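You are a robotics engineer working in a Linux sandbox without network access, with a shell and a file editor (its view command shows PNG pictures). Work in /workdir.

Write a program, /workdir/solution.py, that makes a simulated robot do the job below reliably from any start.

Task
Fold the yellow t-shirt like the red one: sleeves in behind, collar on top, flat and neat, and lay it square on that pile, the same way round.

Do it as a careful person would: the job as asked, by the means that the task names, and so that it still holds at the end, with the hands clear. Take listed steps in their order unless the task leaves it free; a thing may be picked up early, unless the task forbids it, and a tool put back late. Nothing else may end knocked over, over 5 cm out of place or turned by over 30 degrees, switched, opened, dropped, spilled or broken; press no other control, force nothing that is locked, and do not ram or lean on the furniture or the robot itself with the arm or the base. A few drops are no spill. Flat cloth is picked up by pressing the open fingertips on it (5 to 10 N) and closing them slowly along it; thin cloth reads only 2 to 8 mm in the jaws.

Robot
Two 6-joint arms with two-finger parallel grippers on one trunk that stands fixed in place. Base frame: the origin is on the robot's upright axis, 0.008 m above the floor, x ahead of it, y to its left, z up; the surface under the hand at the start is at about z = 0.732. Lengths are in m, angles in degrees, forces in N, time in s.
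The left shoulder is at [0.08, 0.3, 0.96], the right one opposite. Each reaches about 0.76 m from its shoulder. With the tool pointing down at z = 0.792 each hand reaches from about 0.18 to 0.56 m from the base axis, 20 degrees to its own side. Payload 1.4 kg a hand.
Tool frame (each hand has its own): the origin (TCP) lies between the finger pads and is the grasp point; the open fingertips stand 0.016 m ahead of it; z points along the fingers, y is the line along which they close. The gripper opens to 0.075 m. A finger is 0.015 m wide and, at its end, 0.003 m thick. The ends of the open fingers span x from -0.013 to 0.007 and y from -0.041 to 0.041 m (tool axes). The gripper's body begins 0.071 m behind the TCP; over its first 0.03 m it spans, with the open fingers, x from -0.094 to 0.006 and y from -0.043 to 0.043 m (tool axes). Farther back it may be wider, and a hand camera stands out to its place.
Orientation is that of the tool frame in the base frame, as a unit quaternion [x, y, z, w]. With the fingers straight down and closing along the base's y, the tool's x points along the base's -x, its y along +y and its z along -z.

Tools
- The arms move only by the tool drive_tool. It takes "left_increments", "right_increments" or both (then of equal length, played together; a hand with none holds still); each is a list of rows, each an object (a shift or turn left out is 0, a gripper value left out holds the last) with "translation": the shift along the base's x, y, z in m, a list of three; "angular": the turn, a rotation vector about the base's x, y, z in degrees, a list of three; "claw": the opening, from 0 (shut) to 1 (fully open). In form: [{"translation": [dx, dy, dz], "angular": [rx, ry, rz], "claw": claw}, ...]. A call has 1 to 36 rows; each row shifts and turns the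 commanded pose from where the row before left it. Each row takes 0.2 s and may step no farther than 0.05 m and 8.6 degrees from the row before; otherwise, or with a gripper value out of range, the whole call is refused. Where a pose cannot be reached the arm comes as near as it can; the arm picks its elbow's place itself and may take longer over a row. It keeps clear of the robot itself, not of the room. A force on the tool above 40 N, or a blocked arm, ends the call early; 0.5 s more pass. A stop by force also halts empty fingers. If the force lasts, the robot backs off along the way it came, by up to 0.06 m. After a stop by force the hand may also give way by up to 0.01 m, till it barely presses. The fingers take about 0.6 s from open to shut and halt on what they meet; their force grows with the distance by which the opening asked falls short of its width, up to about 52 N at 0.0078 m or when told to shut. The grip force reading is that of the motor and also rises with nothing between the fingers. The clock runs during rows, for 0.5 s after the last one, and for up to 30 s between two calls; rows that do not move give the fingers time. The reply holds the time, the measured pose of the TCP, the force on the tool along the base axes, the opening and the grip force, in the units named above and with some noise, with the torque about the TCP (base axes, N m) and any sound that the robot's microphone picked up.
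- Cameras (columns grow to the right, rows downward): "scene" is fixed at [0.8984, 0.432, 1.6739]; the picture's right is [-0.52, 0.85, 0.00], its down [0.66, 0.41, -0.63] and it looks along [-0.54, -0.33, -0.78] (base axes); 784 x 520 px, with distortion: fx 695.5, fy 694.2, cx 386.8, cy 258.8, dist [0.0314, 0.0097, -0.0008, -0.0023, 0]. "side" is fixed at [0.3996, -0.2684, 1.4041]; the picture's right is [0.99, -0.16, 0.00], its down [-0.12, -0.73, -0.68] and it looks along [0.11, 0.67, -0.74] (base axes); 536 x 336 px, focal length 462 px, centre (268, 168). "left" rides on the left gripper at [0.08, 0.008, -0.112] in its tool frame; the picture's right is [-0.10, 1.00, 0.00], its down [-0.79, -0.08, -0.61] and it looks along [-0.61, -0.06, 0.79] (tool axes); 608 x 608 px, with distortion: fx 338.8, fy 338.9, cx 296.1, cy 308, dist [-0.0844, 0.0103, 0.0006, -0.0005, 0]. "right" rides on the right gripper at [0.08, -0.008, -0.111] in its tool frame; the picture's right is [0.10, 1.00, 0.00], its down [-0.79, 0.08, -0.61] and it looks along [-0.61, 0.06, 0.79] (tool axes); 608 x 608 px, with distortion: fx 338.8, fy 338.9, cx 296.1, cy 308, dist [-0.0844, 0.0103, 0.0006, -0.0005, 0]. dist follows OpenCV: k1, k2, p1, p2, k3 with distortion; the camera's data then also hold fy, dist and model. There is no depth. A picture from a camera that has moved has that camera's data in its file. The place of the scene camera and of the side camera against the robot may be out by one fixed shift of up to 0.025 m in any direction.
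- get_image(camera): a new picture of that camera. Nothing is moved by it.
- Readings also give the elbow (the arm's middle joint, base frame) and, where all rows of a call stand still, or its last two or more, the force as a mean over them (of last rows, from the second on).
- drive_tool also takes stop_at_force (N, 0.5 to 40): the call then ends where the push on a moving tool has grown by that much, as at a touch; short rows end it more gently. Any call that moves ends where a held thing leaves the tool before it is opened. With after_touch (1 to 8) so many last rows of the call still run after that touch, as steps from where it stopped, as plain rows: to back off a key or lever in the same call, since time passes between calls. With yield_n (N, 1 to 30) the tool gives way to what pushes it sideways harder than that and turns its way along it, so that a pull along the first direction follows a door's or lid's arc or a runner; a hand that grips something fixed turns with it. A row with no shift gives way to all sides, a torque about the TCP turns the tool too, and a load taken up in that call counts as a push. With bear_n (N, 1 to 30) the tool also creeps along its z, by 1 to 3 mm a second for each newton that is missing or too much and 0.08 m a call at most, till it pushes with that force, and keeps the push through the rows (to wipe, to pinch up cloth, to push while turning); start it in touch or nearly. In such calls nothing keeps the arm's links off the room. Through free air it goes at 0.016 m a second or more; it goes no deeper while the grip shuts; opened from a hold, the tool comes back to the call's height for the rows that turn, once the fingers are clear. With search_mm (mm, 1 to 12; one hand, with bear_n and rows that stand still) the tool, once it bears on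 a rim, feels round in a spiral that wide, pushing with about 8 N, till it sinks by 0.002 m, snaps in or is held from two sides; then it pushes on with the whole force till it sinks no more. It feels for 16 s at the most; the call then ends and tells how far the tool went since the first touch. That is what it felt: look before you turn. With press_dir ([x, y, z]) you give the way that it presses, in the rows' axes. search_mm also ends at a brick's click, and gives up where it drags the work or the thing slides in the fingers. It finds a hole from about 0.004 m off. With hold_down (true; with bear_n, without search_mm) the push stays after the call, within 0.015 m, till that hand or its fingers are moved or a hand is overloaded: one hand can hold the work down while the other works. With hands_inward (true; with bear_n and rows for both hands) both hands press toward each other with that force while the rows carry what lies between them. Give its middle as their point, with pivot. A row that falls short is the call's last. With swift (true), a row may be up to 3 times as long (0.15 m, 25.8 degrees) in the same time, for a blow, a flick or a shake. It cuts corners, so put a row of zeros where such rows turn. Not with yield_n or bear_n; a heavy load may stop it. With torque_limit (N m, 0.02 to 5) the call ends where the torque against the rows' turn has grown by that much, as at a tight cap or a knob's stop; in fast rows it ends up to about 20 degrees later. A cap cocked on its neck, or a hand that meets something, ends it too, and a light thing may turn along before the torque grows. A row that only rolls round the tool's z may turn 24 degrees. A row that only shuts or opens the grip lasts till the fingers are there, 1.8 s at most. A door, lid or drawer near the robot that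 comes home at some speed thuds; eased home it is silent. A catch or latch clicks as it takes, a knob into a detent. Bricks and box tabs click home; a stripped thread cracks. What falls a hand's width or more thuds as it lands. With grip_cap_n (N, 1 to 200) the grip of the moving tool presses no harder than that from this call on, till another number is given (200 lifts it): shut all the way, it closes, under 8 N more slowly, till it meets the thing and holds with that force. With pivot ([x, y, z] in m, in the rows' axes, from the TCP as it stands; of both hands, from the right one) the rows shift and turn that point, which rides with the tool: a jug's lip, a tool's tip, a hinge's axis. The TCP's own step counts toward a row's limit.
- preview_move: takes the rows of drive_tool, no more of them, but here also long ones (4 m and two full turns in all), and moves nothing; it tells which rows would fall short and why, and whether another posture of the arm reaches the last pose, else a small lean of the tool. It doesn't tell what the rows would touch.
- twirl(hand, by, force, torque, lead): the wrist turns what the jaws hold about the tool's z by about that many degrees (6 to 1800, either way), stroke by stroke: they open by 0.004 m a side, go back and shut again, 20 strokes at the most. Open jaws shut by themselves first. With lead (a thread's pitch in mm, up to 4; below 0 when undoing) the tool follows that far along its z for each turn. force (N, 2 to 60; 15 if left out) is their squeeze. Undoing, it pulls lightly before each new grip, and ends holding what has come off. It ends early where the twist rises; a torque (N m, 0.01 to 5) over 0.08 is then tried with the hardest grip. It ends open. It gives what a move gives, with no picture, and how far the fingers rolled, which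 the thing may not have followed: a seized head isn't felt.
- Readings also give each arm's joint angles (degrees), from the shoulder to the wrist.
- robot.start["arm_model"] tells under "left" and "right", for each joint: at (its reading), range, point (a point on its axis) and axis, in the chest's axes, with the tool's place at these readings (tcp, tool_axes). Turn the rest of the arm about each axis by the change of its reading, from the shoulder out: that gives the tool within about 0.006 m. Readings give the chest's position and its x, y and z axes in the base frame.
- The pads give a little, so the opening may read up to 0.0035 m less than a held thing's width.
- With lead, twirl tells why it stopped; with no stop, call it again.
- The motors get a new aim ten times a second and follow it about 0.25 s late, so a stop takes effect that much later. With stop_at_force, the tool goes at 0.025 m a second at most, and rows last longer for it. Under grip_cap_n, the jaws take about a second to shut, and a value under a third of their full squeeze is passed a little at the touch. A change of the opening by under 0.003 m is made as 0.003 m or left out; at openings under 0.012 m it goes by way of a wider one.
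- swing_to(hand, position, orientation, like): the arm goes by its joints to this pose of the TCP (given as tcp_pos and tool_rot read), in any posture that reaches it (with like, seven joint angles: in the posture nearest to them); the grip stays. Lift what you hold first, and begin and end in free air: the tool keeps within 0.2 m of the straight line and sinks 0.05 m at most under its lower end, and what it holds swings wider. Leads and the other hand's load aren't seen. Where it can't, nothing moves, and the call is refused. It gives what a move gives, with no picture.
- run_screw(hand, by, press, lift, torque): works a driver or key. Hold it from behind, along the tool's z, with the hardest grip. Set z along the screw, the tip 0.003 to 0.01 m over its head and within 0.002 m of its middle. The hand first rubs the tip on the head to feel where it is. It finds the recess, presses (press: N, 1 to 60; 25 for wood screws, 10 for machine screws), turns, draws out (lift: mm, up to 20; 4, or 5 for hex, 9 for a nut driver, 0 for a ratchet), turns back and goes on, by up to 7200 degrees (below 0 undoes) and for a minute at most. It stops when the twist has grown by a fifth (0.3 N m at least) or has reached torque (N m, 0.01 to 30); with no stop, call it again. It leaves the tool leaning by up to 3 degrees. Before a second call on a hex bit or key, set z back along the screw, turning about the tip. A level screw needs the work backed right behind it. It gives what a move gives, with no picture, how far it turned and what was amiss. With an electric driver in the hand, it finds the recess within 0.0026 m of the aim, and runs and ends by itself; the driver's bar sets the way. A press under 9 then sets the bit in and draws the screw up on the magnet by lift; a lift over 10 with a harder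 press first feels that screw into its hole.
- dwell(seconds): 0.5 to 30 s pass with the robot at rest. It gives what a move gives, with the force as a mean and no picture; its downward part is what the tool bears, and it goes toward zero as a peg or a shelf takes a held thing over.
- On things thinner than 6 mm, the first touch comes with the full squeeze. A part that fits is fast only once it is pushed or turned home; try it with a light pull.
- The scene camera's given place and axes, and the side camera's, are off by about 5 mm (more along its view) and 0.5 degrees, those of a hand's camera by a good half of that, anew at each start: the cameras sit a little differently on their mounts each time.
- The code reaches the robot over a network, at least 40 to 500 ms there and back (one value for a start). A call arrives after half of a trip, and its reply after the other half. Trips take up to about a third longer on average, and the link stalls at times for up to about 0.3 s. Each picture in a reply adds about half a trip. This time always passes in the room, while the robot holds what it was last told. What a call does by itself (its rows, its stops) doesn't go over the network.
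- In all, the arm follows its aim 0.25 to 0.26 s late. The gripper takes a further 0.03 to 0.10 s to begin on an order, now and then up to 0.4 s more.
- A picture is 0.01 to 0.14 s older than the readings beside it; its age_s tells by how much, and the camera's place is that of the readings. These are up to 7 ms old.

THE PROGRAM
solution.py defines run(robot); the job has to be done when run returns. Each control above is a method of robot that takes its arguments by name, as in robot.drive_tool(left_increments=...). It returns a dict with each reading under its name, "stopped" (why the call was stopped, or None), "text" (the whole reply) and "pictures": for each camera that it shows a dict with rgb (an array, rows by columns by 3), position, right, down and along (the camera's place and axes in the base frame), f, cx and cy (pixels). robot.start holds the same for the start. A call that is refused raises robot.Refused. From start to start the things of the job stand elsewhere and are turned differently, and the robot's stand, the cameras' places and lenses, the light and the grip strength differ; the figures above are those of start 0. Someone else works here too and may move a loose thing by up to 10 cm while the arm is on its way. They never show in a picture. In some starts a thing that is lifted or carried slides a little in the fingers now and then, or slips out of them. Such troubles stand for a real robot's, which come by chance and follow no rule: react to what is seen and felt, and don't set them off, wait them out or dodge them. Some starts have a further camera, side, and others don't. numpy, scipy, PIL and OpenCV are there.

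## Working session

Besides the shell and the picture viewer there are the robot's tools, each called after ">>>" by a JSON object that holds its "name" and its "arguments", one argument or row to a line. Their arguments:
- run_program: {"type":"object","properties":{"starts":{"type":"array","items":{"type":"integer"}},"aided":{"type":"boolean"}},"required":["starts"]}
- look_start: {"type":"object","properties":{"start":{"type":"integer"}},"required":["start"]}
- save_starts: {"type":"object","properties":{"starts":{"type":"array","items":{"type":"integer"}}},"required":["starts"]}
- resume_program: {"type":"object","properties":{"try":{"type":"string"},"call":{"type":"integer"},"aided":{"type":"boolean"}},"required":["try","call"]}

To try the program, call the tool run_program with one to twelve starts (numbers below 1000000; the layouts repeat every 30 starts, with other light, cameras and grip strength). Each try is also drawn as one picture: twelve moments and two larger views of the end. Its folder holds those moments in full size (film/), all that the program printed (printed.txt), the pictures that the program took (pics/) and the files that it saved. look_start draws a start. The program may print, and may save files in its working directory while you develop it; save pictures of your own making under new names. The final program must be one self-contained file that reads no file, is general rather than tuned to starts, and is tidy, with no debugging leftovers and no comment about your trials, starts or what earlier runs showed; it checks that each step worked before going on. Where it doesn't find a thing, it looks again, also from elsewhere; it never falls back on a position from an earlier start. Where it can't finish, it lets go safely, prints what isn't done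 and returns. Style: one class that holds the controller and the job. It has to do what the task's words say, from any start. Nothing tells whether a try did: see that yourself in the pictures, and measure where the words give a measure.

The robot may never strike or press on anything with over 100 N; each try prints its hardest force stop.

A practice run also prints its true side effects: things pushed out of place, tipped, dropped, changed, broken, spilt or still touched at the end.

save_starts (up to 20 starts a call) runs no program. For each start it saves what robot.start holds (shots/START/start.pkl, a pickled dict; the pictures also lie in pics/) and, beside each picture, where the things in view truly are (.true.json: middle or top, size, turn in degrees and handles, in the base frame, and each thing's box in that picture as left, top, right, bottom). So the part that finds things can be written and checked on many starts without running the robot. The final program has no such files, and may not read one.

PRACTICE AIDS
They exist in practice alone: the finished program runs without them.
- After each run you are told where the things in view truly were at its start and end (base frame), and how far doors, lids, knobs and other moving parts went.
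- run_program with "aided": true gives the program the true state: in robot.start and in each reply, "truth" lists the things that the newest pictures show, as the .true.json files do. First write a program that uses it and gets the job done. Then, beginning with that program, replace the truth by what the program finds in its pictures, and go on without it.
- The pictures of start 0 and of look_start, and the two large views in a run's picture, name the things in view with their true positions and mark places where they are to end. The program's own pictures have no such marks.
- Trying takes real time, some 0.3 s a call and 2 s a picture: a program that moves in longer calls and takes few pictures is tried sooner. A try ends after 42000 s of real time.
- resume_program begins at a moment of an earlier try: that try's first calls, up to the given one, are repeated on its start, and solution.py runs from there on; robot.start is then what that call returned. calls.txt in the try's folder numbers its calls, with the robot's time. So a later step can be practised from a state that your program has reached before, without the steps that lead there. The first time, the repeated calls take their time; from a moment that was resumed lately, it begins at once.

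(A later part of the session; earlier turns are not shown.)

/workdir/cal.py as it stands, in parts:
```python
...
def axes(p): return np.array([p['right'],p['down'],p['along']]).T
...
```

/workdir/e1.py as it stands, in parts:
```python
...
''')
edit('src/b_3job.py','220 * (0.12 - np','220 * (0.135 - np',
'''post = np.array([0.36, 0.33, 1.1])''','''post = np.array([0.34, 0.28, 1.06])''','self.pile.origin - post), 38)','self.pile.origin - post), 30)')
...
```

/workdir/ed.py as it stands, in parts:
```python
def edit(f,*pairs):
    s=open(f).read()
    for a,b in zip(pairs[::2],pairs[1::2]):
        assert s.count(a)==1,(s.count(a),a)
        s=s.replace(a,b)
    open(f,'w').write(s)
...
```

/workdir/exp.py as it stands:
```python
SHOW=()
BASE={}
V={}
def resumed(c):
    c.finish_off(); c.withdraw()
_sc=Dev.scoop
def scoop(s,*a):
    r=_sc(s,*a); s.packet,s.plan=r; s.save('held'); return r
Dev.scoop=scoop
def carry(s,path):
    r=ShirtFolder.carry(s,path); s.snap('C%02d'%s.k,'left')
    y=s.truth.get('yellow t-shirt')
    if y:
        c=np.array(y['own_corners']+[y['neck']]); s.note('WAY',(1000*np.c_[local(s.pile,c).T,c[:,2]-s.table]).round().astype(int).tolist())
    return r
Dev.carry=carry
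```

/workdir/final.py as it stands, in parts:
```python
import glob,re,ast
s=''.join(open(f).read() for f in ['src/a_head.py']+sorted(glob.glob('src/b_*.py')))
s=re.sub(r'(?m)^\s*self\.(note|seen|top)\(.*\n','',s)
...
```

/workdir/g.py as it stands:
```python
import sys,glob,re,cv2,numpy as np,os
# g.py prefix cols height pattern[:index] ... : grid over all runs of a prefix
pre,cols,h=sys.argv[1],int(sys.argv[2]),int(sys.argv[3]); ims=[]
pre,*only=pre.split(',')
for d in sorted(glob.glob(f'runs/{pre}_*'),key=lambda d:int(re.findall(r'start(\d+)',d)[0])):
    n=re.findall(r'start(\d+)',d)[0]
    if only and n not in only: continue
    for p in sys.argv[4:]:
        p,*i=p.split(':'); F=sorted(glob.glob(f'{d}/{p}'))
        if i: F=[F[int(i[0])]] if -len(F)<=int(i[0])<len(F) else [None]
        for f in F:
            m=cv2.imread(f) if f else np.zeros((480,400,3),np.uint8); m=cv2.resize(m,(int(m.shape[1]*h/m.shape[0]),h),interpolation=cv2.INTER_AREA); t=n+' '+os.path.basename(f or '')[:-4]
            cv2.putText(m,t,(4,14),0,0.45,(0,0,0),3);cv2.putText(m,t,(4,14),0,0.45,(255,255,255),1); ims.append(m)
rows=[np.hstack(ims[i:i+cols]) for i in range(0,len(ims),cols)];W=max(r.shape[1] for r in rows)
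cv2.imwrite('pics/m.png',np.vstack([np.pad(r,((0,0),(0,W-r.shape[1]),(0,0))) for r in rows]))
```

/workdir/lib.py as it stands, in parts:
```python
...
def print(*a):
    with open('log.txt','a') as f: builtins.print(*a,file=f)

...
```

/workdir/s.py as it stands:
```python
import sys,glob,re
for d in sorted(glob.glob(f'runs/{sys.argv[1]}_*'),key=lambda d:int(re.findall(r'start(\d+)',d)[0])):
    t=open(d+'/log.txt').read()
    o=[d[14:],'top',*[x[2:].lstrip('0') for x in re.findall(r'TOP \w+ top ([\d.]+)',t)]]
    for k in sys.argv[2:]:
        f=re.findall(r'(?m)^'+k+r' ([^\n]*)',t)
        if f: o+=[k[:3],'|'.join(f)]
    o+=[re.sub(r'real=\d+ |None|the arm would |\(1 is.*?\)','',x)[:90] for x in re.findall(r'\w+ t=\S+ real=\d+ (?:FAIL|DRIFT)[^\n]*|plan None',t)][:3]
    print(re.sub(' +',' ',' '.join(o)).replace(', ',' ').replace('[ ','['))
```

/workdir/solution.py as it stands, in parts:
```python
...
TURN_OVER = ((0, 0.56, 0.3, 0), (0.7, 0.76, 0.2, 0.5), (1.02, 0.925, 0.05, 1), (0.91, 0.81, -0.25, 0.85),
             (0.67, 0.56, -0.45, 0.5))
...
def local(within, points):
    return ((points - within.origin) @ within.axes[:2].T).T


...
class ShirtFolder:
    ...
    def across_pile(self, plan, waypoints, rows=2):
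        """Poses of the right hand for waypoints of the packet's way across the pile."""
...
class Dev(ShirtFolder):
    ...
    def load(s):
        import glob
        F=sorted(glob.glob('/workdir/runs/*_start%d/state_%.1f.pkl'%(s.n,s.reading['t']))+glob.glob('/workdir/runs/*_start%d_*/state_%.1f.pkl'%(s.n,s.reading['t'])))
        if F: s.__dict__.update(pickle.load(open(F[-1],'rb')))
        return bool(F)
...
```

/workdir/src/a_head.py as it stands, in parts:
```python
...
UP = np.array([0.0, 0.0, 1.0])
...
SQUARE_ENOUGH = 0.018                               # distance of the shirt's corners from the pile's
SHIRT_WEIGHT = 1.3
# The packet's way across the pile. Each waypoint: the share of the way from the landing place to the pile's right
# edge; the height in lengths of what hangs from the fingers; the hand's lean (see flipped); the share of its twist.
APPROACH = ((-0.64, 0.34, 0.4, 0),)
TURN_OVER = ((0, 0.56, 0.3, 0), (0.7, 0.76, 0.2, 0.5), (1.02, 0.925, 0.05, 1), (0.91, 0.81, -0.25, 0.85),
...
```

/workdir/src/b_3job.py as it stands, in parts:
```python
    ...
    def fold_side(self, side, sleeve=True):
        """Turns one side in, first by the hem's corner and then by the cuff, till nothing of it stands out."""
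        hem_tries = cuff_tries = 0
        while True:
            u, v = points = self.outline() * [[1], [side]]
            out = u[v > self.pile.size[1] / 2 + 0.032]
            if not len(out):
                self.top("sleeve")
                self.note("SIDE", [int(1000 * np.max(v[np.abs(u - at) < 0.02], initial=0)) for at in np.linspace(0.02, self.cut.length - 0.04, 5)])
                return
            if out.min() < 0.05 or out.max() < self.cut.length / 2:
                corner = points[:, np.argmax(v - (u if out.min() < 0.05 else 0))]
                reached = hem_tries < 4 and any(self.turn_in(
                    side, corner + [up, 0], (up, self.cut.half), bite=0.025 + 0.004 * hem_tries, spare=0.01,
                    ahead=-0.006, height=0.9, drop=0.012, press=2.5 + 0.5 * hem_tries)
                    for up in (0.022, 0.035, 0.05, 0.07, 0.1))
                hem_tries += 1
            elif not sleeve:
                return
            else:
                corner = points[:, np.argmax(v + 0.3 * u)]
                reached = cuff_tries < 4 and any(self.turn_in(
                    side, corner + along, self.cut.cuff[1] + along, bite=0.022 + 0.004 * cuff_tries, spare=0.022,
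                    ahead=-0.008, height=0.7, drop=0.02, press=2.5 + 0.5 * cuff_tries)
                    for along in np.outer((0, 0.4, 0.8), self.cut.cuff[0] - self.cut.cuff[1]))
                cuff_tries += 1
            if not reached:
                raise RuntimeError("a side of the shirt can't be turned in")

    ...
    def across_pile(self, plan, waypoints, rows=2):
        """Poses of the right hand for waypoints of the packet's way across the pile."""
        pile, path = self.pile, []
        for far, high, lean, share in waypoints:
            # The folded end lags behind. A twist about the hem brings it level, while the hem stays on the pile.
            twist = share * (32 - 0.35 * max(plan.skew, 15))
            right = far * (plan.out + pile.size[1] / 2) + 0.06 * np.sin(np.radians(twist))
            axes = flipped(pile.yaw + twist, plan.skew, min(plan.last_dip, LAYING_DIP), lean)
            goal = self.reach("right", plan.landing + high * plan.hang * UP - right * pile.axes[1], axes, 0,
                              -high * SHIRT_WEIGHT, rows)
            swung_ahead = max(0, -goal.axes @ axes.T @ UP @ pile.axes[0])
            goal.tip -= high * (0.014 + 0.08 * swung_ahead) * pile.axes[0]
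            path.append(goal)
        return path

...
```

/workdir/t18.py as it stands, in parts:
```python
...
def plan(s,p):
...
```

View /workdir/pics/m.png

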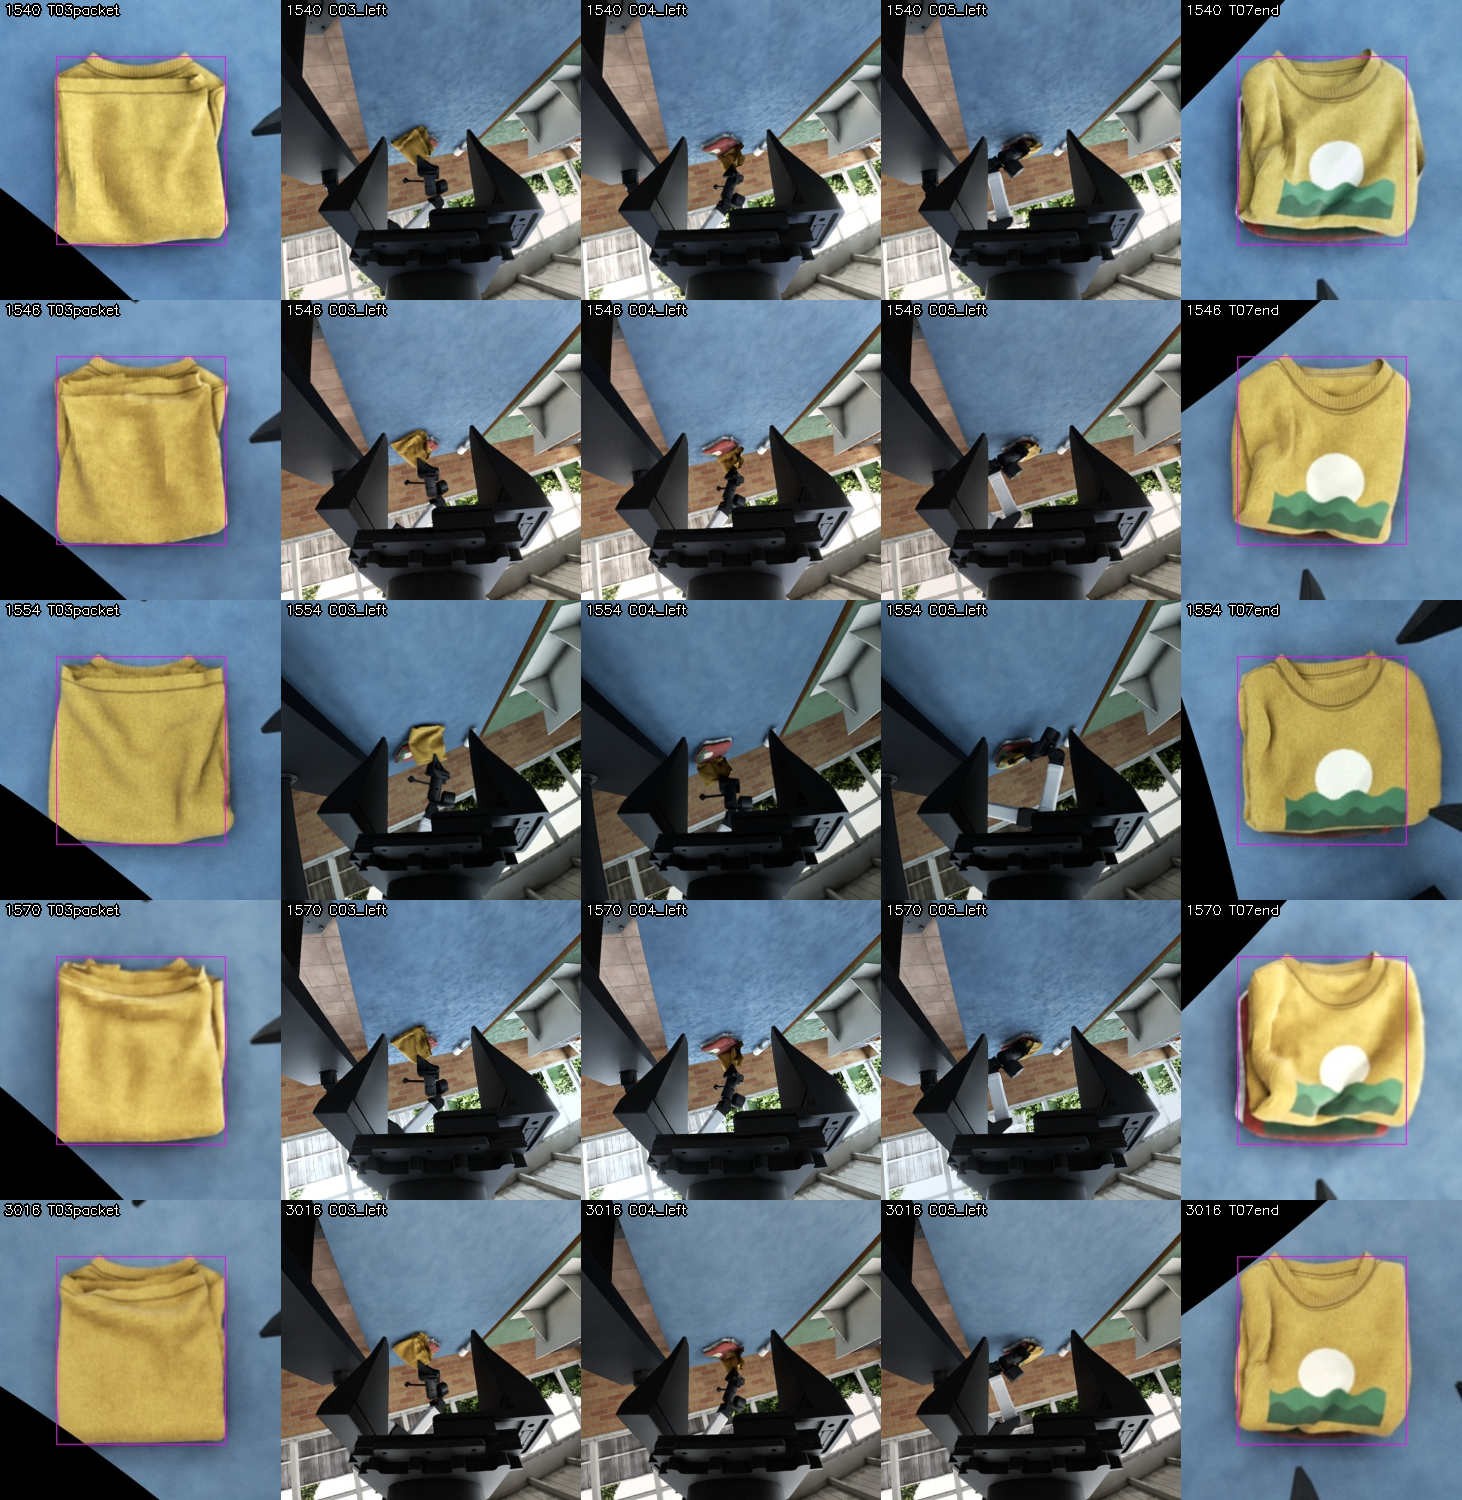

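```bash
cd /workdir && cat > apex.py <<'E'
import pickle,sys,glob,re,ast
from solution import *
mm=lambda a:(1000*np.array(a)).round().astype(int)
for d in sorted(glob.glob(f'runs/{sys.argv[1]}_*')):
    S=pickle.load(open(sorted(glob.glob(d+'/state*.pkl'),key=lambda f:float(f.split('_')[-1][:-4]))[-1],'rb'))
    c=ShirtFolder.__new__(ShirtFolder); c.__dict__.update(S)
    W=[ast.literal_eval(l[4:]) for l in open(d+'/log.txt') if l.startswith('WAY')]
    P=c.across_pile(c.plan,TURN_OVER)
    print(d[-4:],'yaw',round(c.pile.yaw),'rel',round(c.pile.yaw-c.packet.yaw),'out',mm(c.plan.out),'hang',mm(c.plan.hang),'hem',W[1][1],'neck',W[1][4],*[(mm([*local(c.pile,p.tip),p.tip[2]-c.table]).tolist(),np.degrees(np.arcsin(c.pile.axes[:2]@p.axes[:,2])).round().astype(int).tolist()) for p in (P[2],P[4])])
E
python3 apex.py 071; grep -A1 '^carry' runs/071_start1570/log.txt runs/071_start1553/log.txt | cut -c1-200
```

```text
1540 yaw 35 rel 40 out 33 hang 125 hem [73, -89, 33] neck [91, -40, 79] ([1, -104, 184], [29, -7]) ([22, -50, 139], [26, -24])
1541 yaw 29 rel 29 out 44 hang 144 hem [85, -92, 45] neck [85, -48, 96] ([11, -106, 202], [11, 0]) ([21, -48, 150], [16, -26])
1546 yaw 35 rel 38 out 36 hang 127 hem [86, -84, 59] neck [85, -56, 83] ([5, -105, 186], [26, -5]) ([22, -49, 140], [26, -24])
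1552 yaw -11 rel -17 out 36 hang 127 hem [80, -50, 41] neck [76, -29, 81] ([10, -98, 187], [32, 14]) ([15, -46, 140], [39, -18])
1553 yaw -9 rel -5 out 36 hang 127 hem [87, -66, 41] neck [82, -46, 77] ([11, -105, 187], [17, 11]) ([16, -49, 140], [26, -24])
1554 yaw -31 rel -25 out 38 hang 135 hem [79, -67, 42] neck [81, -39, 82] ([9, -103, 194], [22, 12]) ([14, -48, 145], [30, -20])
1557 yaw 22 rel 9 out 37 hang 129 hem [72, -64, 42] neck [76, -42, 77] ([4, -104, 189], [24, 8]) ([18, -49, 142], [26, -24])
1559 yaw -5 rel -2 out 28 hang 112 hem [72, -72, 47] neck [80, -42, 76] ([12, -99, 173], [32, 14]) ([17, -49, 132], [38, -16])
1570 yaw 35 rel 38 out 34 hang 124 hem [93, -108, 2] neck [90, -53, 78] ([1, -104, 184], [29, -7]) ([22, -50, 138], [26, -24])
1576 yaw 34 rel 40 out 35 hang 126 hem [82, -94, 37] neck [93, -52, 86] ([5, -105, 186], [26, -5]) ([22, -50, 140], [26, -24])
1606 yaw 35 rel 40 out 32 hang 122 hem [80, -77, 36] neck [78, -37, 77] ([6, -105, 181], [26, -5]) ([22, -51, 137], [26, -24])
3016 yaw 35 rel 43 out 34 hang 123 hem [66, -54, 42] neck [84, -36, 79] ([6, -105, 183], [26, -5]) ([23, -50, 138], [26, -24])
runs/071_start1570/log.txt:carry t=198.3 real=654 
runs/071_start1570/log.txt-    r [ 0.459  -0.3366  0.1116] err [2.9 0.8 0.5] [ 0.3 -0.  -0.5] F [-4.8, 2.0, 0.0] w 0.0084 13.2 q [-15  46  71  72  58 -46]
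--
runs/071_start1570/log.txt:carry t=201.9 real=712 
runs/071_start1570/log.txt-    r [ 0.5565 -0.4801  0.1355] err [ 4.7 -1.8 -2.9] [0.7 0.1 0.1] F [3.8, -1.4, -0.6] w 0.0082 11.9 q [-17  30  96  19  85 -73]
--
runs/071_start1570/log.txt:carry t=205.1 real=768 
runs/071_start1570/log.txt-    r [ 0.5058 -0.3978  0.0666] err [ 1.5 -0.3 -2.4] [0.7 0.4 0.6] F [0.6, 0.1, 0.5] w 0.0082 12.1 q [  7  44 136 -63 129 -74]
--
runs/071_start1553/log.txt:carry t=189.0 real=689 
runs/071_start1553/log.txt-    r [ 0.4788 -0.3633  0.1108] err [ 0.6 -0.9 -1.5] [ 0.1 -0.3 -0.2] F [-1.6, 2.2, 0.4] w 0.008 17.3 q [-21  27 100  33  62   2]
--
runs/071_start1553/log.txt:carry t=192.7 real=753 
runs/071_start1553/log.txt-    r [ 0.4502 -0.5344  0.1361] err [ 1.4 -1.  -4.1] [ 0.4 -0.2  0.4] F [2.6, -1.8, -0.6] w 0.008 16.6 q [-21  18 111  16 109 -37]
--
runs/071_start1553/log.txt:carry t=195.9 real=812 
runs/071_start1553/log.txt-    r [ 0.4728 -0.4426  0.0653] err [ 1.8 -2.  -3.7] [ 0.9 -0.6  0.5] F [-1.8, -1.7, 1.5] w 0.008 17.0 q [  6  48 104   9 160 -15]
```

```bash
cd /workdir && python3 - <<'E'
from ed import *
edit('src/b_3job.py','''            swung_ahead = max(0, -goal.axes @ axes.T @ UP @ pile.axes[0])
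            goal.tip -= high * (0.014 + 0.08 * swung_ahead) * pile.axes[0]
''','''            # Where the hand has to lean to get there, it swings the packet's lower edge out.
            ahead, left, _ = pile.axes @ goal.axes @ axes.T @ -UP
            goal.tip -= high * np.array([0.014 + 0.08 * max(ahead, 0), SWING * min(left, 0), 0]) @ pile.axes
''',
'''bite=0.022 + 0.004 * cuff_tries, spare=0.022,
                    ahead=-0.008, height=0.7''','''bite=0.022 + 0.004 * cuff_tries, spare=CUFF_SPARE[side],
                    ahead=CUFF_AHEAD[side], height=0.7''')
s=open('exp.py').read().replace('BASE={}','BASE=dict(SWING=0.06,CUFF_SPARE={1:0.028,-1:0.022},CUFF_AHEAD={1:0.008,-1:-0.008})')
open('exp.py','w').write(s)
E
sh mk.sh; python3 s.py 071 PINCH PACKET OFF
```

```text
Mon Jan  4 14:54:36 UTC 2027
1540 top 33 41 42 94 79 PIN 3.5|1.6|2.3|1.2|3.9 3.1 PAC [203 182] -2.0 OFF 9
1541 top 43 41 40 87 77 PIN 1.6|1.1|2.3|2.5|2.0|2.0 2.3 PAC [199 203] -1.0 OFF 15 turn_in t=118.8 FAIL stopped in row 12 (left hand): the held thing left the tool; the comm let_go t=120.9 DRIFT travel t=124.3 DRIFT
1546 top 23 28 45 89 77 PIN 2.7|1.9|1.9|1.1|2.4 3.8 PAC [200 183] 1.1 OFF 16
1552 top 20 31 35 84 72 PIN 2.9|2.5|2.3|1.0|2.9 2.6 PAC [196 183] -2.9 OFF 15 let_go t=116.6 DRIFT travel t=119.9 DRIFT
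1553 top 23 29 40 81 69 PIN 2.4|1.8|3.2|1.4|3.2 3.8 PAC [192 183] -2.4 OFF 15
1554 top 29 39 40 87 75 73 PIN 2.7|1.9|2.1|2.1|2.9 3.8 PAC [201 196] -1.7 OFF 26|7
1557 top 28 27 38 85 71 PIN 2.7|2.0|2.0|1.2|3.1 2.3 PAC [201 192] -1.5 OFF 5
1559 top 30 30 37 89 75 PIN 3.0|2.6|2.2|1.8|2.0 4.0 PAC [200 168] 1.0 OFF 10
1570 top 30 39 35 101 75 72 PIN 1.6|0.0|2.0|2.8|1.2|3.2 3.2 PAC [195 179] -0.6 OFF 19|17
1576 top 25 32 37 82 70 PIN 4.6|1.0|1.8|2.1|3.2 3.5 PAC [198 182] -1.3 OFF 7
1606 top 22 28 39 86 73 PIN 3.0|1.5|2.6|1.9|2.2 3.3 PAC [200 180] -0.3 OFF 13
3016 top 30 30 37 95 72 PIN 2.9|1.9|1.9|1.8|4.0 2.9 PAC [198 180] -3.3 OFF 8
```

>>> {"name": "run_program", "arguments": {
  "starts": [1546,1576,1606,1540,1570,1600,1554,1584,1614,1556,1586,1557],
  "aided": true
}}

```text
start 1546: the program ran to its end; ended at 260 s after 137 calls; force stops 0; side effects: none; picture: runs/072_start1546/film.png
truly, at the start (base frame, m): yellow t-shirt middle [0.454, -0.002, 0.739], its own corners (two of the hem, then the upper outer ends) [[0.24, -0.14, 0.738], [0.259, 0.161, 0.739], [0.569, 0.222, 0.74], [0.541, -0.238, 0.74]], the middle of its top edge [0.634, -0.013, 0.738], 100% lying open; folded red t-shirt middle [0.462, -0.487, 0.767], turned -56.0 degrees; folded white t-shirt middle [0.461, -0.486, 0.746], turned -58.0 degrees
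truly, at the end (base frame, m): yellow t-shirt middle [0.457, -0.491, 0.789], its own corners (two of the hem, then the upper outer ends) [[0.516, -0.42, 0.782], [0.575, -0.522, 0.783], [0.476, -0.444, 0.796], [0.502, -0.51, 0.792]], the middle of its top edge [0.533, -0.427, 0.779], 28% lying open; folded red t-shirt middle [0.462, -0.488, 0.767], turned -56.0 degrees; folded white t-shirt middle [0.461, -0.486, 0.746], turned -58.0 degrees

start 1576: the program ran to its end; ended at 242 s after 137 calls; force stops 0; side effects: none; picture: runs/072_start1576/film.png
truly, at the start (base frame, m): yellow t-shirt middle [0.454, -0.002, 0.74], its own corners (two of the hem, then the upper outer ends) [[0.24, -0.14, 0.739], [0.259, 0.161, 0.74], [0.569, 0.222, 0.741], [0.541, -0.238, 0.741]], the middle of its top edge [0.634, -0.013, 0.739], 100% lying open; folded red t-shirt middle [0.462, -0.487, 0.768], turned -56.0 degrees; folded white t-shirt middle [0.461, -0.486, 0.748], turned -58.0 degrees
truly, at the end (base frame, m): yellow t-shirt middle [0.462, -0.492, 0.79], its own corners (two of the hem, then the upper outer ends) [[0.521, -0.426, 0.784], [0.563, -0.492, 0.787], [0.474, -0.446, 0.794], [0.499, -0.505, 0.789]], the middle of its top edge [0.541, -0.434, 0.78], 29% lying open; folded red t-shirt middle [0.462, -0.488, 0.768], turned -56.0 degrees; folded white t-shirt middle [0.461, -0.486, 0.748], turned -58.0 degrees

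start 1606: the program ran to its end; ended at 273 s after 137 calls; force stops 0; side effects: none; picture: runs/072_start1606/film.png
truly, at the start (base frame, m): yellow t-shirt middle [0.454, -0.002, 0.741], its own corners (two of the hem, then the upper outer ends) [[0.24, -0.14, 0.741], [0.259, 0.161, 0.741], [0.569, 0.222, 0.742], [0.541, -0.238, 0.742]], the middle of its top edge [0.634, -0.013, 0.74], 100% lying open; folded red t-shirt middle [0.462, -0.487, 0.769], turned -56.0 degrees; folded white t-shirt middle [0.461, -0.486, 0.749], turned -58.0 degrees
truly, at the end (base frame, m): yellow t-shirt middle [0.46, -0.488, 0.791], its own corners (two of the hem, then the upper outer ends) [[0.519, -0.41, 0.786], [0.577, -0.499, 0.787], [0.469, -0.445, 0.792], [0.498, -0.507, 0.795]], the middle of its top edge [0.541, -0.434, 0.782], 29% lying open; folded red t-shirt middle [0.462, -0.488, 0.769], turned -56.0 degrees; folded white t-shirt middle [0.461, -0.486, 0.749], turned -58.0 degrees

start 1540: the program ran to its end; ended at 246 s after 138 calls; force stops 0; side effects: none; picture: runs/072_start1540/film.png
truly, at the start (base frame, m): yellow t-shirt middle [0.483, -0.016, 0.744], its own corners (two of the hem, then the upper outer ends) [[0.273, -0.16, 0.744], [0.284, 0.141, 0.744], [0.592, 0.211, 0.745], [0.577, -0.249, 0.745]], the middle of its top edge [0.663, -0.022, 0.744], 100% lying open; folded red t-shirt middle [0.503, -0.448, 0.772], turned -56.0 degrees; folded white t-shirt middle [0.503, -0.446, 0.752], turned -59.0 degrees
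truly, at the end (base frame, m): yellow t-shirt middle [0.505, -0.45, 0.794], its own corners (two of the hem, then the upper outer ends) [[0.562, -0.384, 0.788], [0.602, -0.453, 0.788], [0.527, -0.405, 0.799], [0.541, -0.456, 0.788]], the middle of its top edge [0.585, -0.39, 0.782], 29% lying open; folded red t-shirt middle [0.503, -0.448, 0.772], turned -56.0 degrees; folded white t-shirt middle [0.503, -0.446, 0.752], turned -59.0 degrees

start 1570: the program ran to its end; ended at 239 s after 137 calls; force stops 0; side effects: none; picture: runs/072_start1570/film.png
truly, at the start (base frame, m): yellow t-shirt middle [0.483, -0.016, 0.743], its own corners (two of the hem, then the upper outer ends) [[0.273, -0.16, 0.742], [0.284, 0.141, 0.743], [0.592, 0.211, 0.744], [0.577, -0.249, 0.744]], the middle of its top edge [0.663, -0.022, 0.742], 100% lying open; folded red t-shirt middle [0.503, -0.448, 0.771], turned -56.0 degrees; folded white t-shirt middle [0.503, -0.446, 0.751], turned -59.0 degrees
truly, at the end (base frame, m): yellow t-shirt middle [0.496, -0.44, 0.794], its own corners (two of the hem, then the upper outer ends) [[0.565, -0.38, 0.787], [0.595, -0.443, 0.783], [0.515, -0.39, 0.8], [0.524, -0.446, 0.793]], the middle of its top edge [0.573, -0.385, 0.784], 28% lying open; folded red t-shirt middle [0.503, -0.448, 0.771], turned -56.0 degrees; folded white t-shirt middle [0.503, -0.446, 0.751], turned -59.0 degrees

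start 1600: the program ran to its end; ended at 273 s after 137 calls; force stops 0; side effects: none; picture: runs/072_start1600/film.png
truly, at the start (base frame, m): yellow t-shirt middle [0.483, -0.016, 0.741], its own corners (two of the hem, then the upper outer ends) [[0.273, -0.16, 0.741], [0.284, 0.141, 0.742], [0.592, 0.211, 0.742], [0.577, -0.249, 0.742]], the middle of its top edge [0.663, -0.022, 0.741], 100% lying open; folded red t-shirt middle [0.503, -0.448, 0.769], turned -56.0 degrees; folded white t-shirt middle [0.503, -0.446, 0.749], turned -59.0 degrees
truly, at the end (base frame, m): yellow t-shirt middle [0.503, -0.449, 0.793], its own corners (two of the hem, then the upper outer ends) [[0.559, -0.379, 0.786], [0.605, -0.438, 0.795], [0.535, -0.415, 0.792], [0.532, -0.461, 0.789]], the middle of its top edge [0.585, -0.397, 0.785], 27% lying open; folded red t-shirt middle [0.504, -0.448, 0.769], turned -56.0 degrees; folded white t-shirt middle [0.503, -0.446, 0.749], turned -59.0 degrees

start 1554: the program ran to its end; ended at 316 s after 146 calls; force stops 0; side effects: none; picture: runs/072_start1554/film.png
truly, at the start (base frame, m): yellow t-shirt middle [0.379, 0.011, 0.751], its own corners (two of the hem, then the upper outer ends) [[0.179, -0.147, 0.751], [0.169, 0.154, 0.751], [0.472, 0.244, 0.752], [0.488, -0.216, 0.752]], the middle of its top edge [0.559, 0.017, 0.751], 100% lying open; folded red t-shirt middle [0.347, -0.402, 0.779], turned -121.0 degrees; folded white t-shirt middle [0.349, -0.398, 0.759], turned -124.0 degrees
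truly, at the end (base frame, m): yellow t-shirt middle [0.338, -0.401, 0.801], its own corners (two of the hem, then the upper outer ends) [[0.44, -0.411, 0.793], [0.387, -0.488, 0.791], [0.384, -0.385, 0.805], [0.326, -0.439, 0.802]], the middle of its top edge [0.42, -0.448, 0.793], 29% lying open; folded red t-shirt middle [0.347, -0.402, 0.779], turned -121.0 degrees; folded white t-shirt middle [0.349, -0.398, 0.759], turned -124.0 degrees

start 1584: the program ran to its end; ended at 291 s after 146 calls; force stops 0; side effects: none; picture: runs/072_start1584/film.png
truly, at the start (base frame, m): yellow t-shirt middle [0.379, 0.011, 0.747], its own corners (two of the hem, then the upper outer ends) [[0.179, -0.147, 0.746], [0.169, 0.154, 0.747], [0.472, 0.244, 0.748], [0.488, -0.216, 0.747]], the middle of its top edge [0.559, 0.017, 0.746], 100% lying open; folded red t-shirt middle [0.347, -0.402, 0.775], turned -121.0 degrees; folded white t-shirt middle [0.349, -0.398, 0.754], turned -124.0 degrees
truly, at the end (base frame, m): yellow t-shirt middle [0.335, -0.409, 0.795], its own corners (two of the hem, then the upper outer ends) [[0.438, -0.417, 0.792], [0.373, -0.508, 0.787], [0.384, -0.393, 0.797], [0.326, -0.448, 0.797]], the middle of its top edge [0.426, -0.454, 0.788], 31% lying open; folded red t-shirt middle [0.348, -0.402, 0.775], turned -121.0 degrees; folded white t-shirt middle [0.349, -0.398, 0.754], turned -124.0 degrees

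start 1614: the program ran to its end; ended at 251 s after 146 calls; force stops 0; side effects: none; picture: runs/072_start1614/film.png
truly, at the start (base frame, m): yellow t-shirt middle [0.379, 0.011, 0.747], its own corners (two of the hem, then the upper outer ends) [[0.179, -0.147, 0.746], [0.169, 0.154, 0.747], [0.472, 0.244, 0.747], [0.488, -0.216, 0.747]], the middle of its top edge [0.559, 0.017, 0.746], 100% lying open; folded red t-shirt middle [0.347, -0.402, 0.775], turned -121.0 degrees; folded white t-shirt middle [0.349, -0.398, 0.754], turned -124.0 degrees
truly, at the end (base frame, m): yellow t-shirt middle [0.335, -0.399, 0.798], its own corners (two of the hem, then the upper outer ends) [[0.447, -0.403, 0.791], [0.376, -0.481, 0.804], [0.379, -0.4, 0.795], [0.325, -0.433, 0.803]], the middle of its top edge [0.413, -0.46, 0.787], 27% lying open; folded red t-shirt middle [0.347, -0.402, 0.775], turned -121.0 degrees; folded white t-shirt middle [0.349, -0.398, 0.754], turned -124.0 degrees

start 1556: the program ran to its end; ended at 283 s after 146 calls; force stops 0; side effects: none; picture: runs/072_start1556/film.png
truly, at the start (base frame, m): yellow t-shirt middle [0.41, 0.099, 0.739], its own corners (two of the hem, then the upper outer ends) [[0.22, -0.07, 0.738], [0.192, 0.23, 0.739], [0.49, 0.338, 0.739], [0.532, -0.121, 0.739]], the middle of its top edge [0.589, 0.116, 0.738], 100% lying open; folded red t-shirt middle [0.315, -0.316, 0.767], turned -64.0 degrees; folded white t-shirt middle [0.317, -0.308, 0.746], turned -66.0 degrees
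truly, at the end (base frame, m): yellow t-shirt middle [0.313, -0.319, 0.788], its own corners (two of the hem, then the upper outer ends) [[0.369, -0.247, 0.786], [0.395, -0.324, 0.788], [0.328, -0.274, 0.789], [0.347, -0.331, 0.783]], the middle of its top edge [0.405, -0.274, 0.778], 29% lying open; folded red t-shirt middle [0.315, -0.316, 0.767], turned -64.0 degrees; folded white t-shirt middle [0.317, -0.308, 0.746], turned -66.0 degrees

start 1586: the program ran to its end; ended at 336 s after 168 calls; force stops 0; side effects: none; picture: runs/072_start1586/film.png
truly, at the start (base frame, m): yellow t-shirt middle [0.41, 0.099, 0.736], its own corners (two of the hem, then the upper outer ends) [[0.22, -0.07, 0.736], [0.192, 0.23, 0.736], [0.49, 0.337, 0.737], [0.532, -0.121, 0.737]], the middle of its top edge [0.589, 0.115, 0.736], 100% lying open; folded red t-shirt middle [0.315, -0.316, 0.764], turned -64.0 degrees; folded white t-shirt middle [0.317, -0.308, 0.744], turned -66.0 degrees
truly, at the end (base frame, m): yellow t-shirt middle [0.306, -0.316, 0.786], its own corners (two of the hem, then the upper outer ends) [[0.378, -0.266, 0.78], [0.367, -0.305, 0.776], [0.314, -0.274, 0.788], [0.334, -0.337, 0.788]], the middle of its top edge [0.396, -0.272, 0.776], 28% lying open; folded red t-shirt middle [0.314, -0.317, 0.764], turned -64.0 degrees; folded white t-shirt middle [0.317, -0.308, 0.744], turned -66.0 degrees

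start 1557: the program ran to its end; ended at 277 s after 146 calls; force stops 0; side effects: none; picture: runs/072_start1557/film.png
truly, at the start (base frame, m): yellow t-shirt middle [0.431, 0.125, 0.735], its own corners (two of the hem, then the upper outer ends) [[0.273, -0.074, 0.735], [0.194, 0.217, 0.735], [0.468, 0.374, 0.736], [0.589, -0.07, 0.736]], the middle of its top edge [0.605, 0.172, 0.735], 100% lying open; folded red t-shirt middle [0.535, -0.27, 0.763], turned -68.0 degrees; folded white t-shirt middle [0.537, -0.259, 0.743], turned -70.0 degrees
truly, at the end (base frame, m): yellow t-shirt middle [0.522, -0.272, 0.786], its own corners (two of the hem, then the upper outer ends) [[0.592, -0.209, 0.78], [0.619, -0.288, 0.784], [0.533, -0.237, 0.786], [0.553, -0.297, 0.785]], the middle of its top edge [0.616, -0.237, 0.776], 28% lying open; folded red t-shirt middle [0.535, -0.27, 0.763], turned -68.0 degrees; folded white t-shirt middle [0.537, -0.259, 0.743], turned -70.0 degrees
```

```bash
cd /workdir; ls -d runs/07*_* | wc -l; python3 cuff.py 072 | cut -c1-170; python3 apex.py 072 | cut -c1-150; python3 s.py 072 OFF | cut -c1-150; python3 g.py 072 6 260 'T*packet*:0' 'T*end*:-1'
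```

```text
36
1540 cuff [ 37 -31] from side 62 hemL [77 34] 20 28 20 0.0086 18.1 slip 12 hem [-22 -62] w 187 [ 4 -1] 1 [195 189]  0.073
1546 cuff [ 30 -28] from side 61 hemL [84 35] 20 28 20 0.0086 20.2 slip 5 hem [ -19 -102] w 179 [ 1 -3] -1 [202 183]  0.073
1554 cuff [ 23 -35] from side 56 hemL [97 40] 25 28 28 0.0084 13.8 slip 1 hem [ -7 -51] w 183 [ 1 -3] 2 [193 191]  0.074
1556 cuff [ 25 -36] from side 58 hemL [84 41] 20 28 44 0.0087 15.4 slip 9 hem [-31 -41] w 188 [7 0] 4 [197 192]  0.071
1557 cuff [  8 -41] from side 54 hemL [75 34] 20 28 20 0.0086 17.6 slip 6 hem [-16 -48] w 190 [-3  7] 1 [196 174]  0.075
1570 cuff [ 36 -31] from side 64 hemL [86 23] 20 28 20 0.0076 49.7 slip 12 hem [-15 -60] w 190 [ 4 12] -1 [189 184]  0.072
1576 cuff [ 28 -33] from side 61 hemL [88 34] 20 28 20 0.008 18.6 slip 5 hem [-15 -60] w 188 [ 4 -5] 1 [198 187]  0.071
1584 cuff [ 26 -30] from side 62 hemL [78 31] 20 28 32 0.0086 14.4 slip 6 hem [-19 -74] w 184 [  4 -13] 1 [203 194]  0.069
1586 cuff [ 17 -35] from side 61 hemL [84 43] 20 28 44 0.0083 18.7 slip 1 hem [-40 -10] w 191 [ 6 -2] -7 [197 186]  0.077
1600 cuff [ 34 -22] from side 74 hemL [87 34] 20 28 20 0.0076 26.9 slip 22 hem [ -8 -45] w 192 [8 5] -1 [201 170]  0.077
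1606 cuff [ 22 -33] from side 60 hemL [91 42] 20 28 20 0.0081 15.8 slip 10 hem [ -8 -74] w 187 [7 1] -0 [198 185]  0.071
1614 cuff [ 25 -30] from side 63 hemL [84 41] 25 28 28 0.0077 45.6 slip 15 hem [-21 -37] w 186 [-5  6] 4 [213 172]  0.078
1540 top 25 34 36 88 73 OFF 6 turn_in t=96.9 FAIL stopped in row 15 (left hand): the held thing left the tool; the comma let_go t=98.7 DRIFT travel t=
1546 top 25 24 40 82 73 OFF 6
1554 top 26 36 34 79 74 OFF 7
1556 top 23 26 39 81 71 OFF 16
1557 top 27 28 34 88 75 OFF 10
1570 top 22 32 45 89 72 OFF 14
1576 top 22 31 37 85 71 OFF 9
1584 top 22 41 44 82 69 OFF 15
1586 top 28 29 39 99 77 72 OFF 22|10
1600 top 27 37 34 87 77 OFF 12
1606 top 24 33 38 82 71 OFF 8
1614 top 29 35 43 88 78 OFF 17Traceback (most recent call last):
  File "/workdir/apex.py", line 8, in <module>
    P=c.across_pile(c.plan,TURN_OVER)
  File "/workdir/solution.py", line 1079, in across_pile
    goal.tip -= high * np.array([0.014 + 0.08 * max(ahead, 0), SWING * min(left, 0), 0]) @ pile.axes
                                                               ^^^^^
NameError: name 'SWING' is not defined
```

View /workdir/pics/m.png

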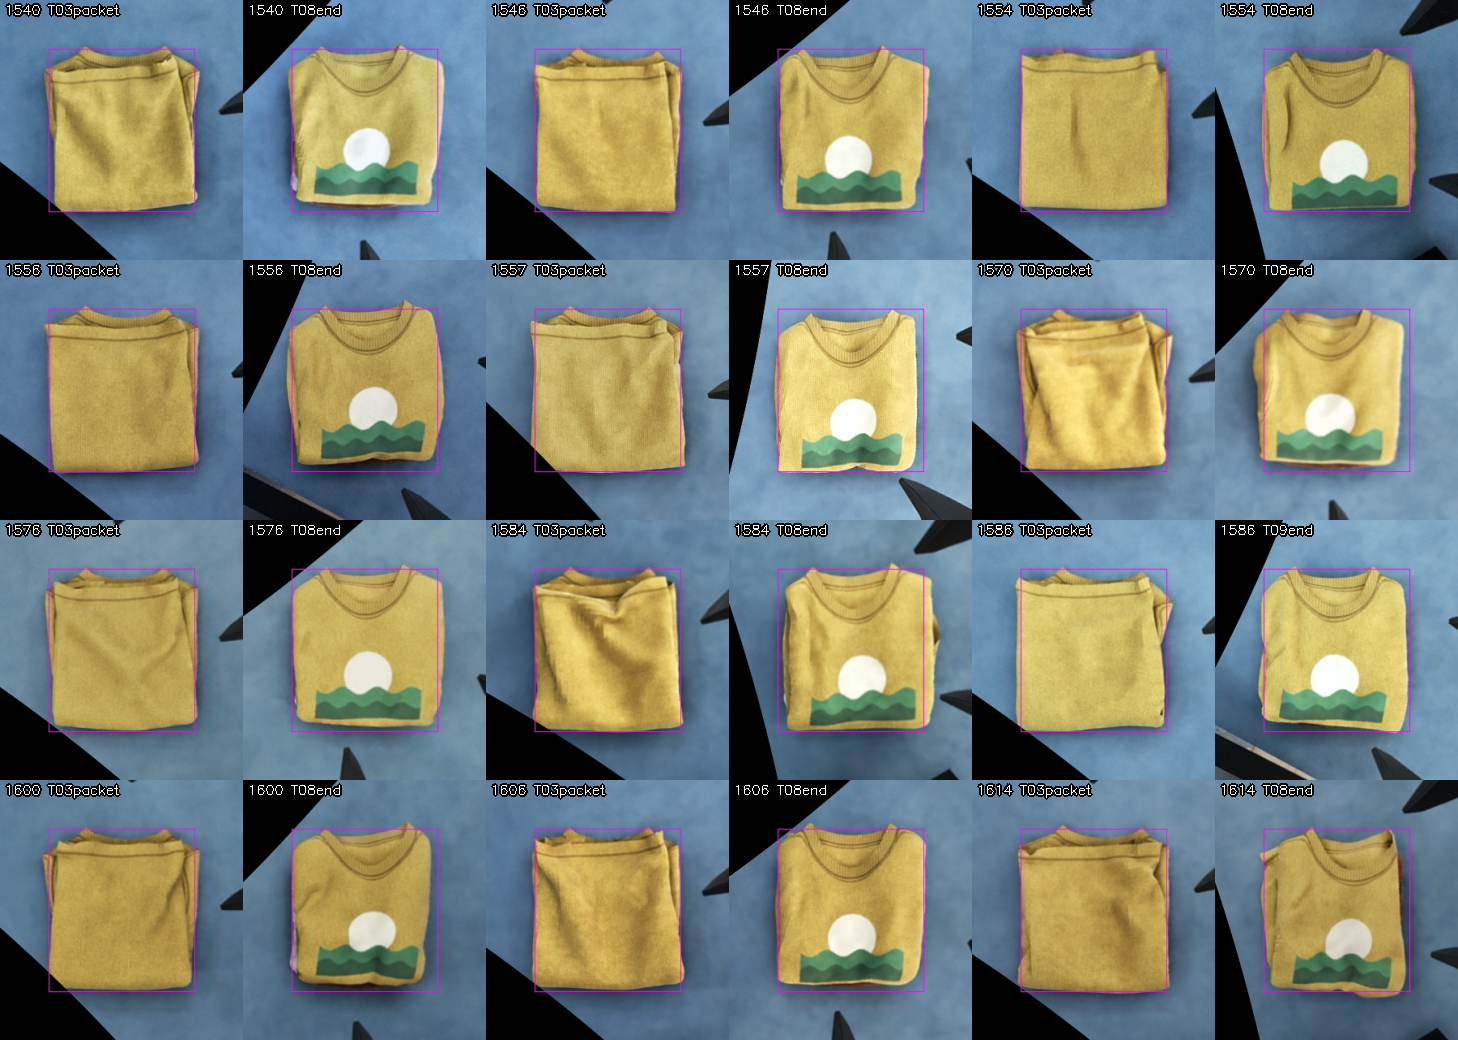

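```bash
cd /workdir && grep -n 'SWING\|CUFF_' src/*.py; python3 - <<'E'
from ed import *
edit('src/b_3job.py','SWING * min','0.06 * min',
'''                corner = points[:, np.argmax(v + 0.3 * u)]
''','''                corner = points[:, np.argmax(v + 0.3 * u)]
                ahead, spare = CUFF_AIM[side]
''','spare=CUFF_SPARE[side]','spare=spare','ahead=CUFF_AHEAD[side]','ahead=ahead')
edit('src/a_head.py','''SHIRT_WEIGHT = 1.3
''','''SHIRT_WEIGHT = 1.3
# How far a cuff is taken ahead of and past its place. The left one has to end where the packet will be gripped.
CUFF_AIM = {1: (0.004, 0.028), -1: (-0.008, 0.022)}
''')
s=open('exp.py').read()
import re
open('exp.py','w').write(re.sub(r'(?m)^BASE=.*$','BASE={}',s))
E
python3 final.py; cp solution.py final_073.py; rm -rf src_073; cp -r src src_073
```

```text
src/b_3job.py:44:                    side, corner + along, self.cut.cuff[1] + along, bite=0.022 + 0.004 * cuff_tries, spare=CUFF_SPARE[side],
src/b_3job.py:45:                    ahead=CUFF_AHEAD[side], height=0.7, drop=0.02, press=2.5 + 0.5 * cuff_tries)
src/b_3job.py:256:            goal.tip -= high * np.array([0.014 + 0.08 * max(ahead, 0), SWING * min(left, 0), 0]) @ pile.axes
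unused field yellow
undefined set()
1142 lines
```

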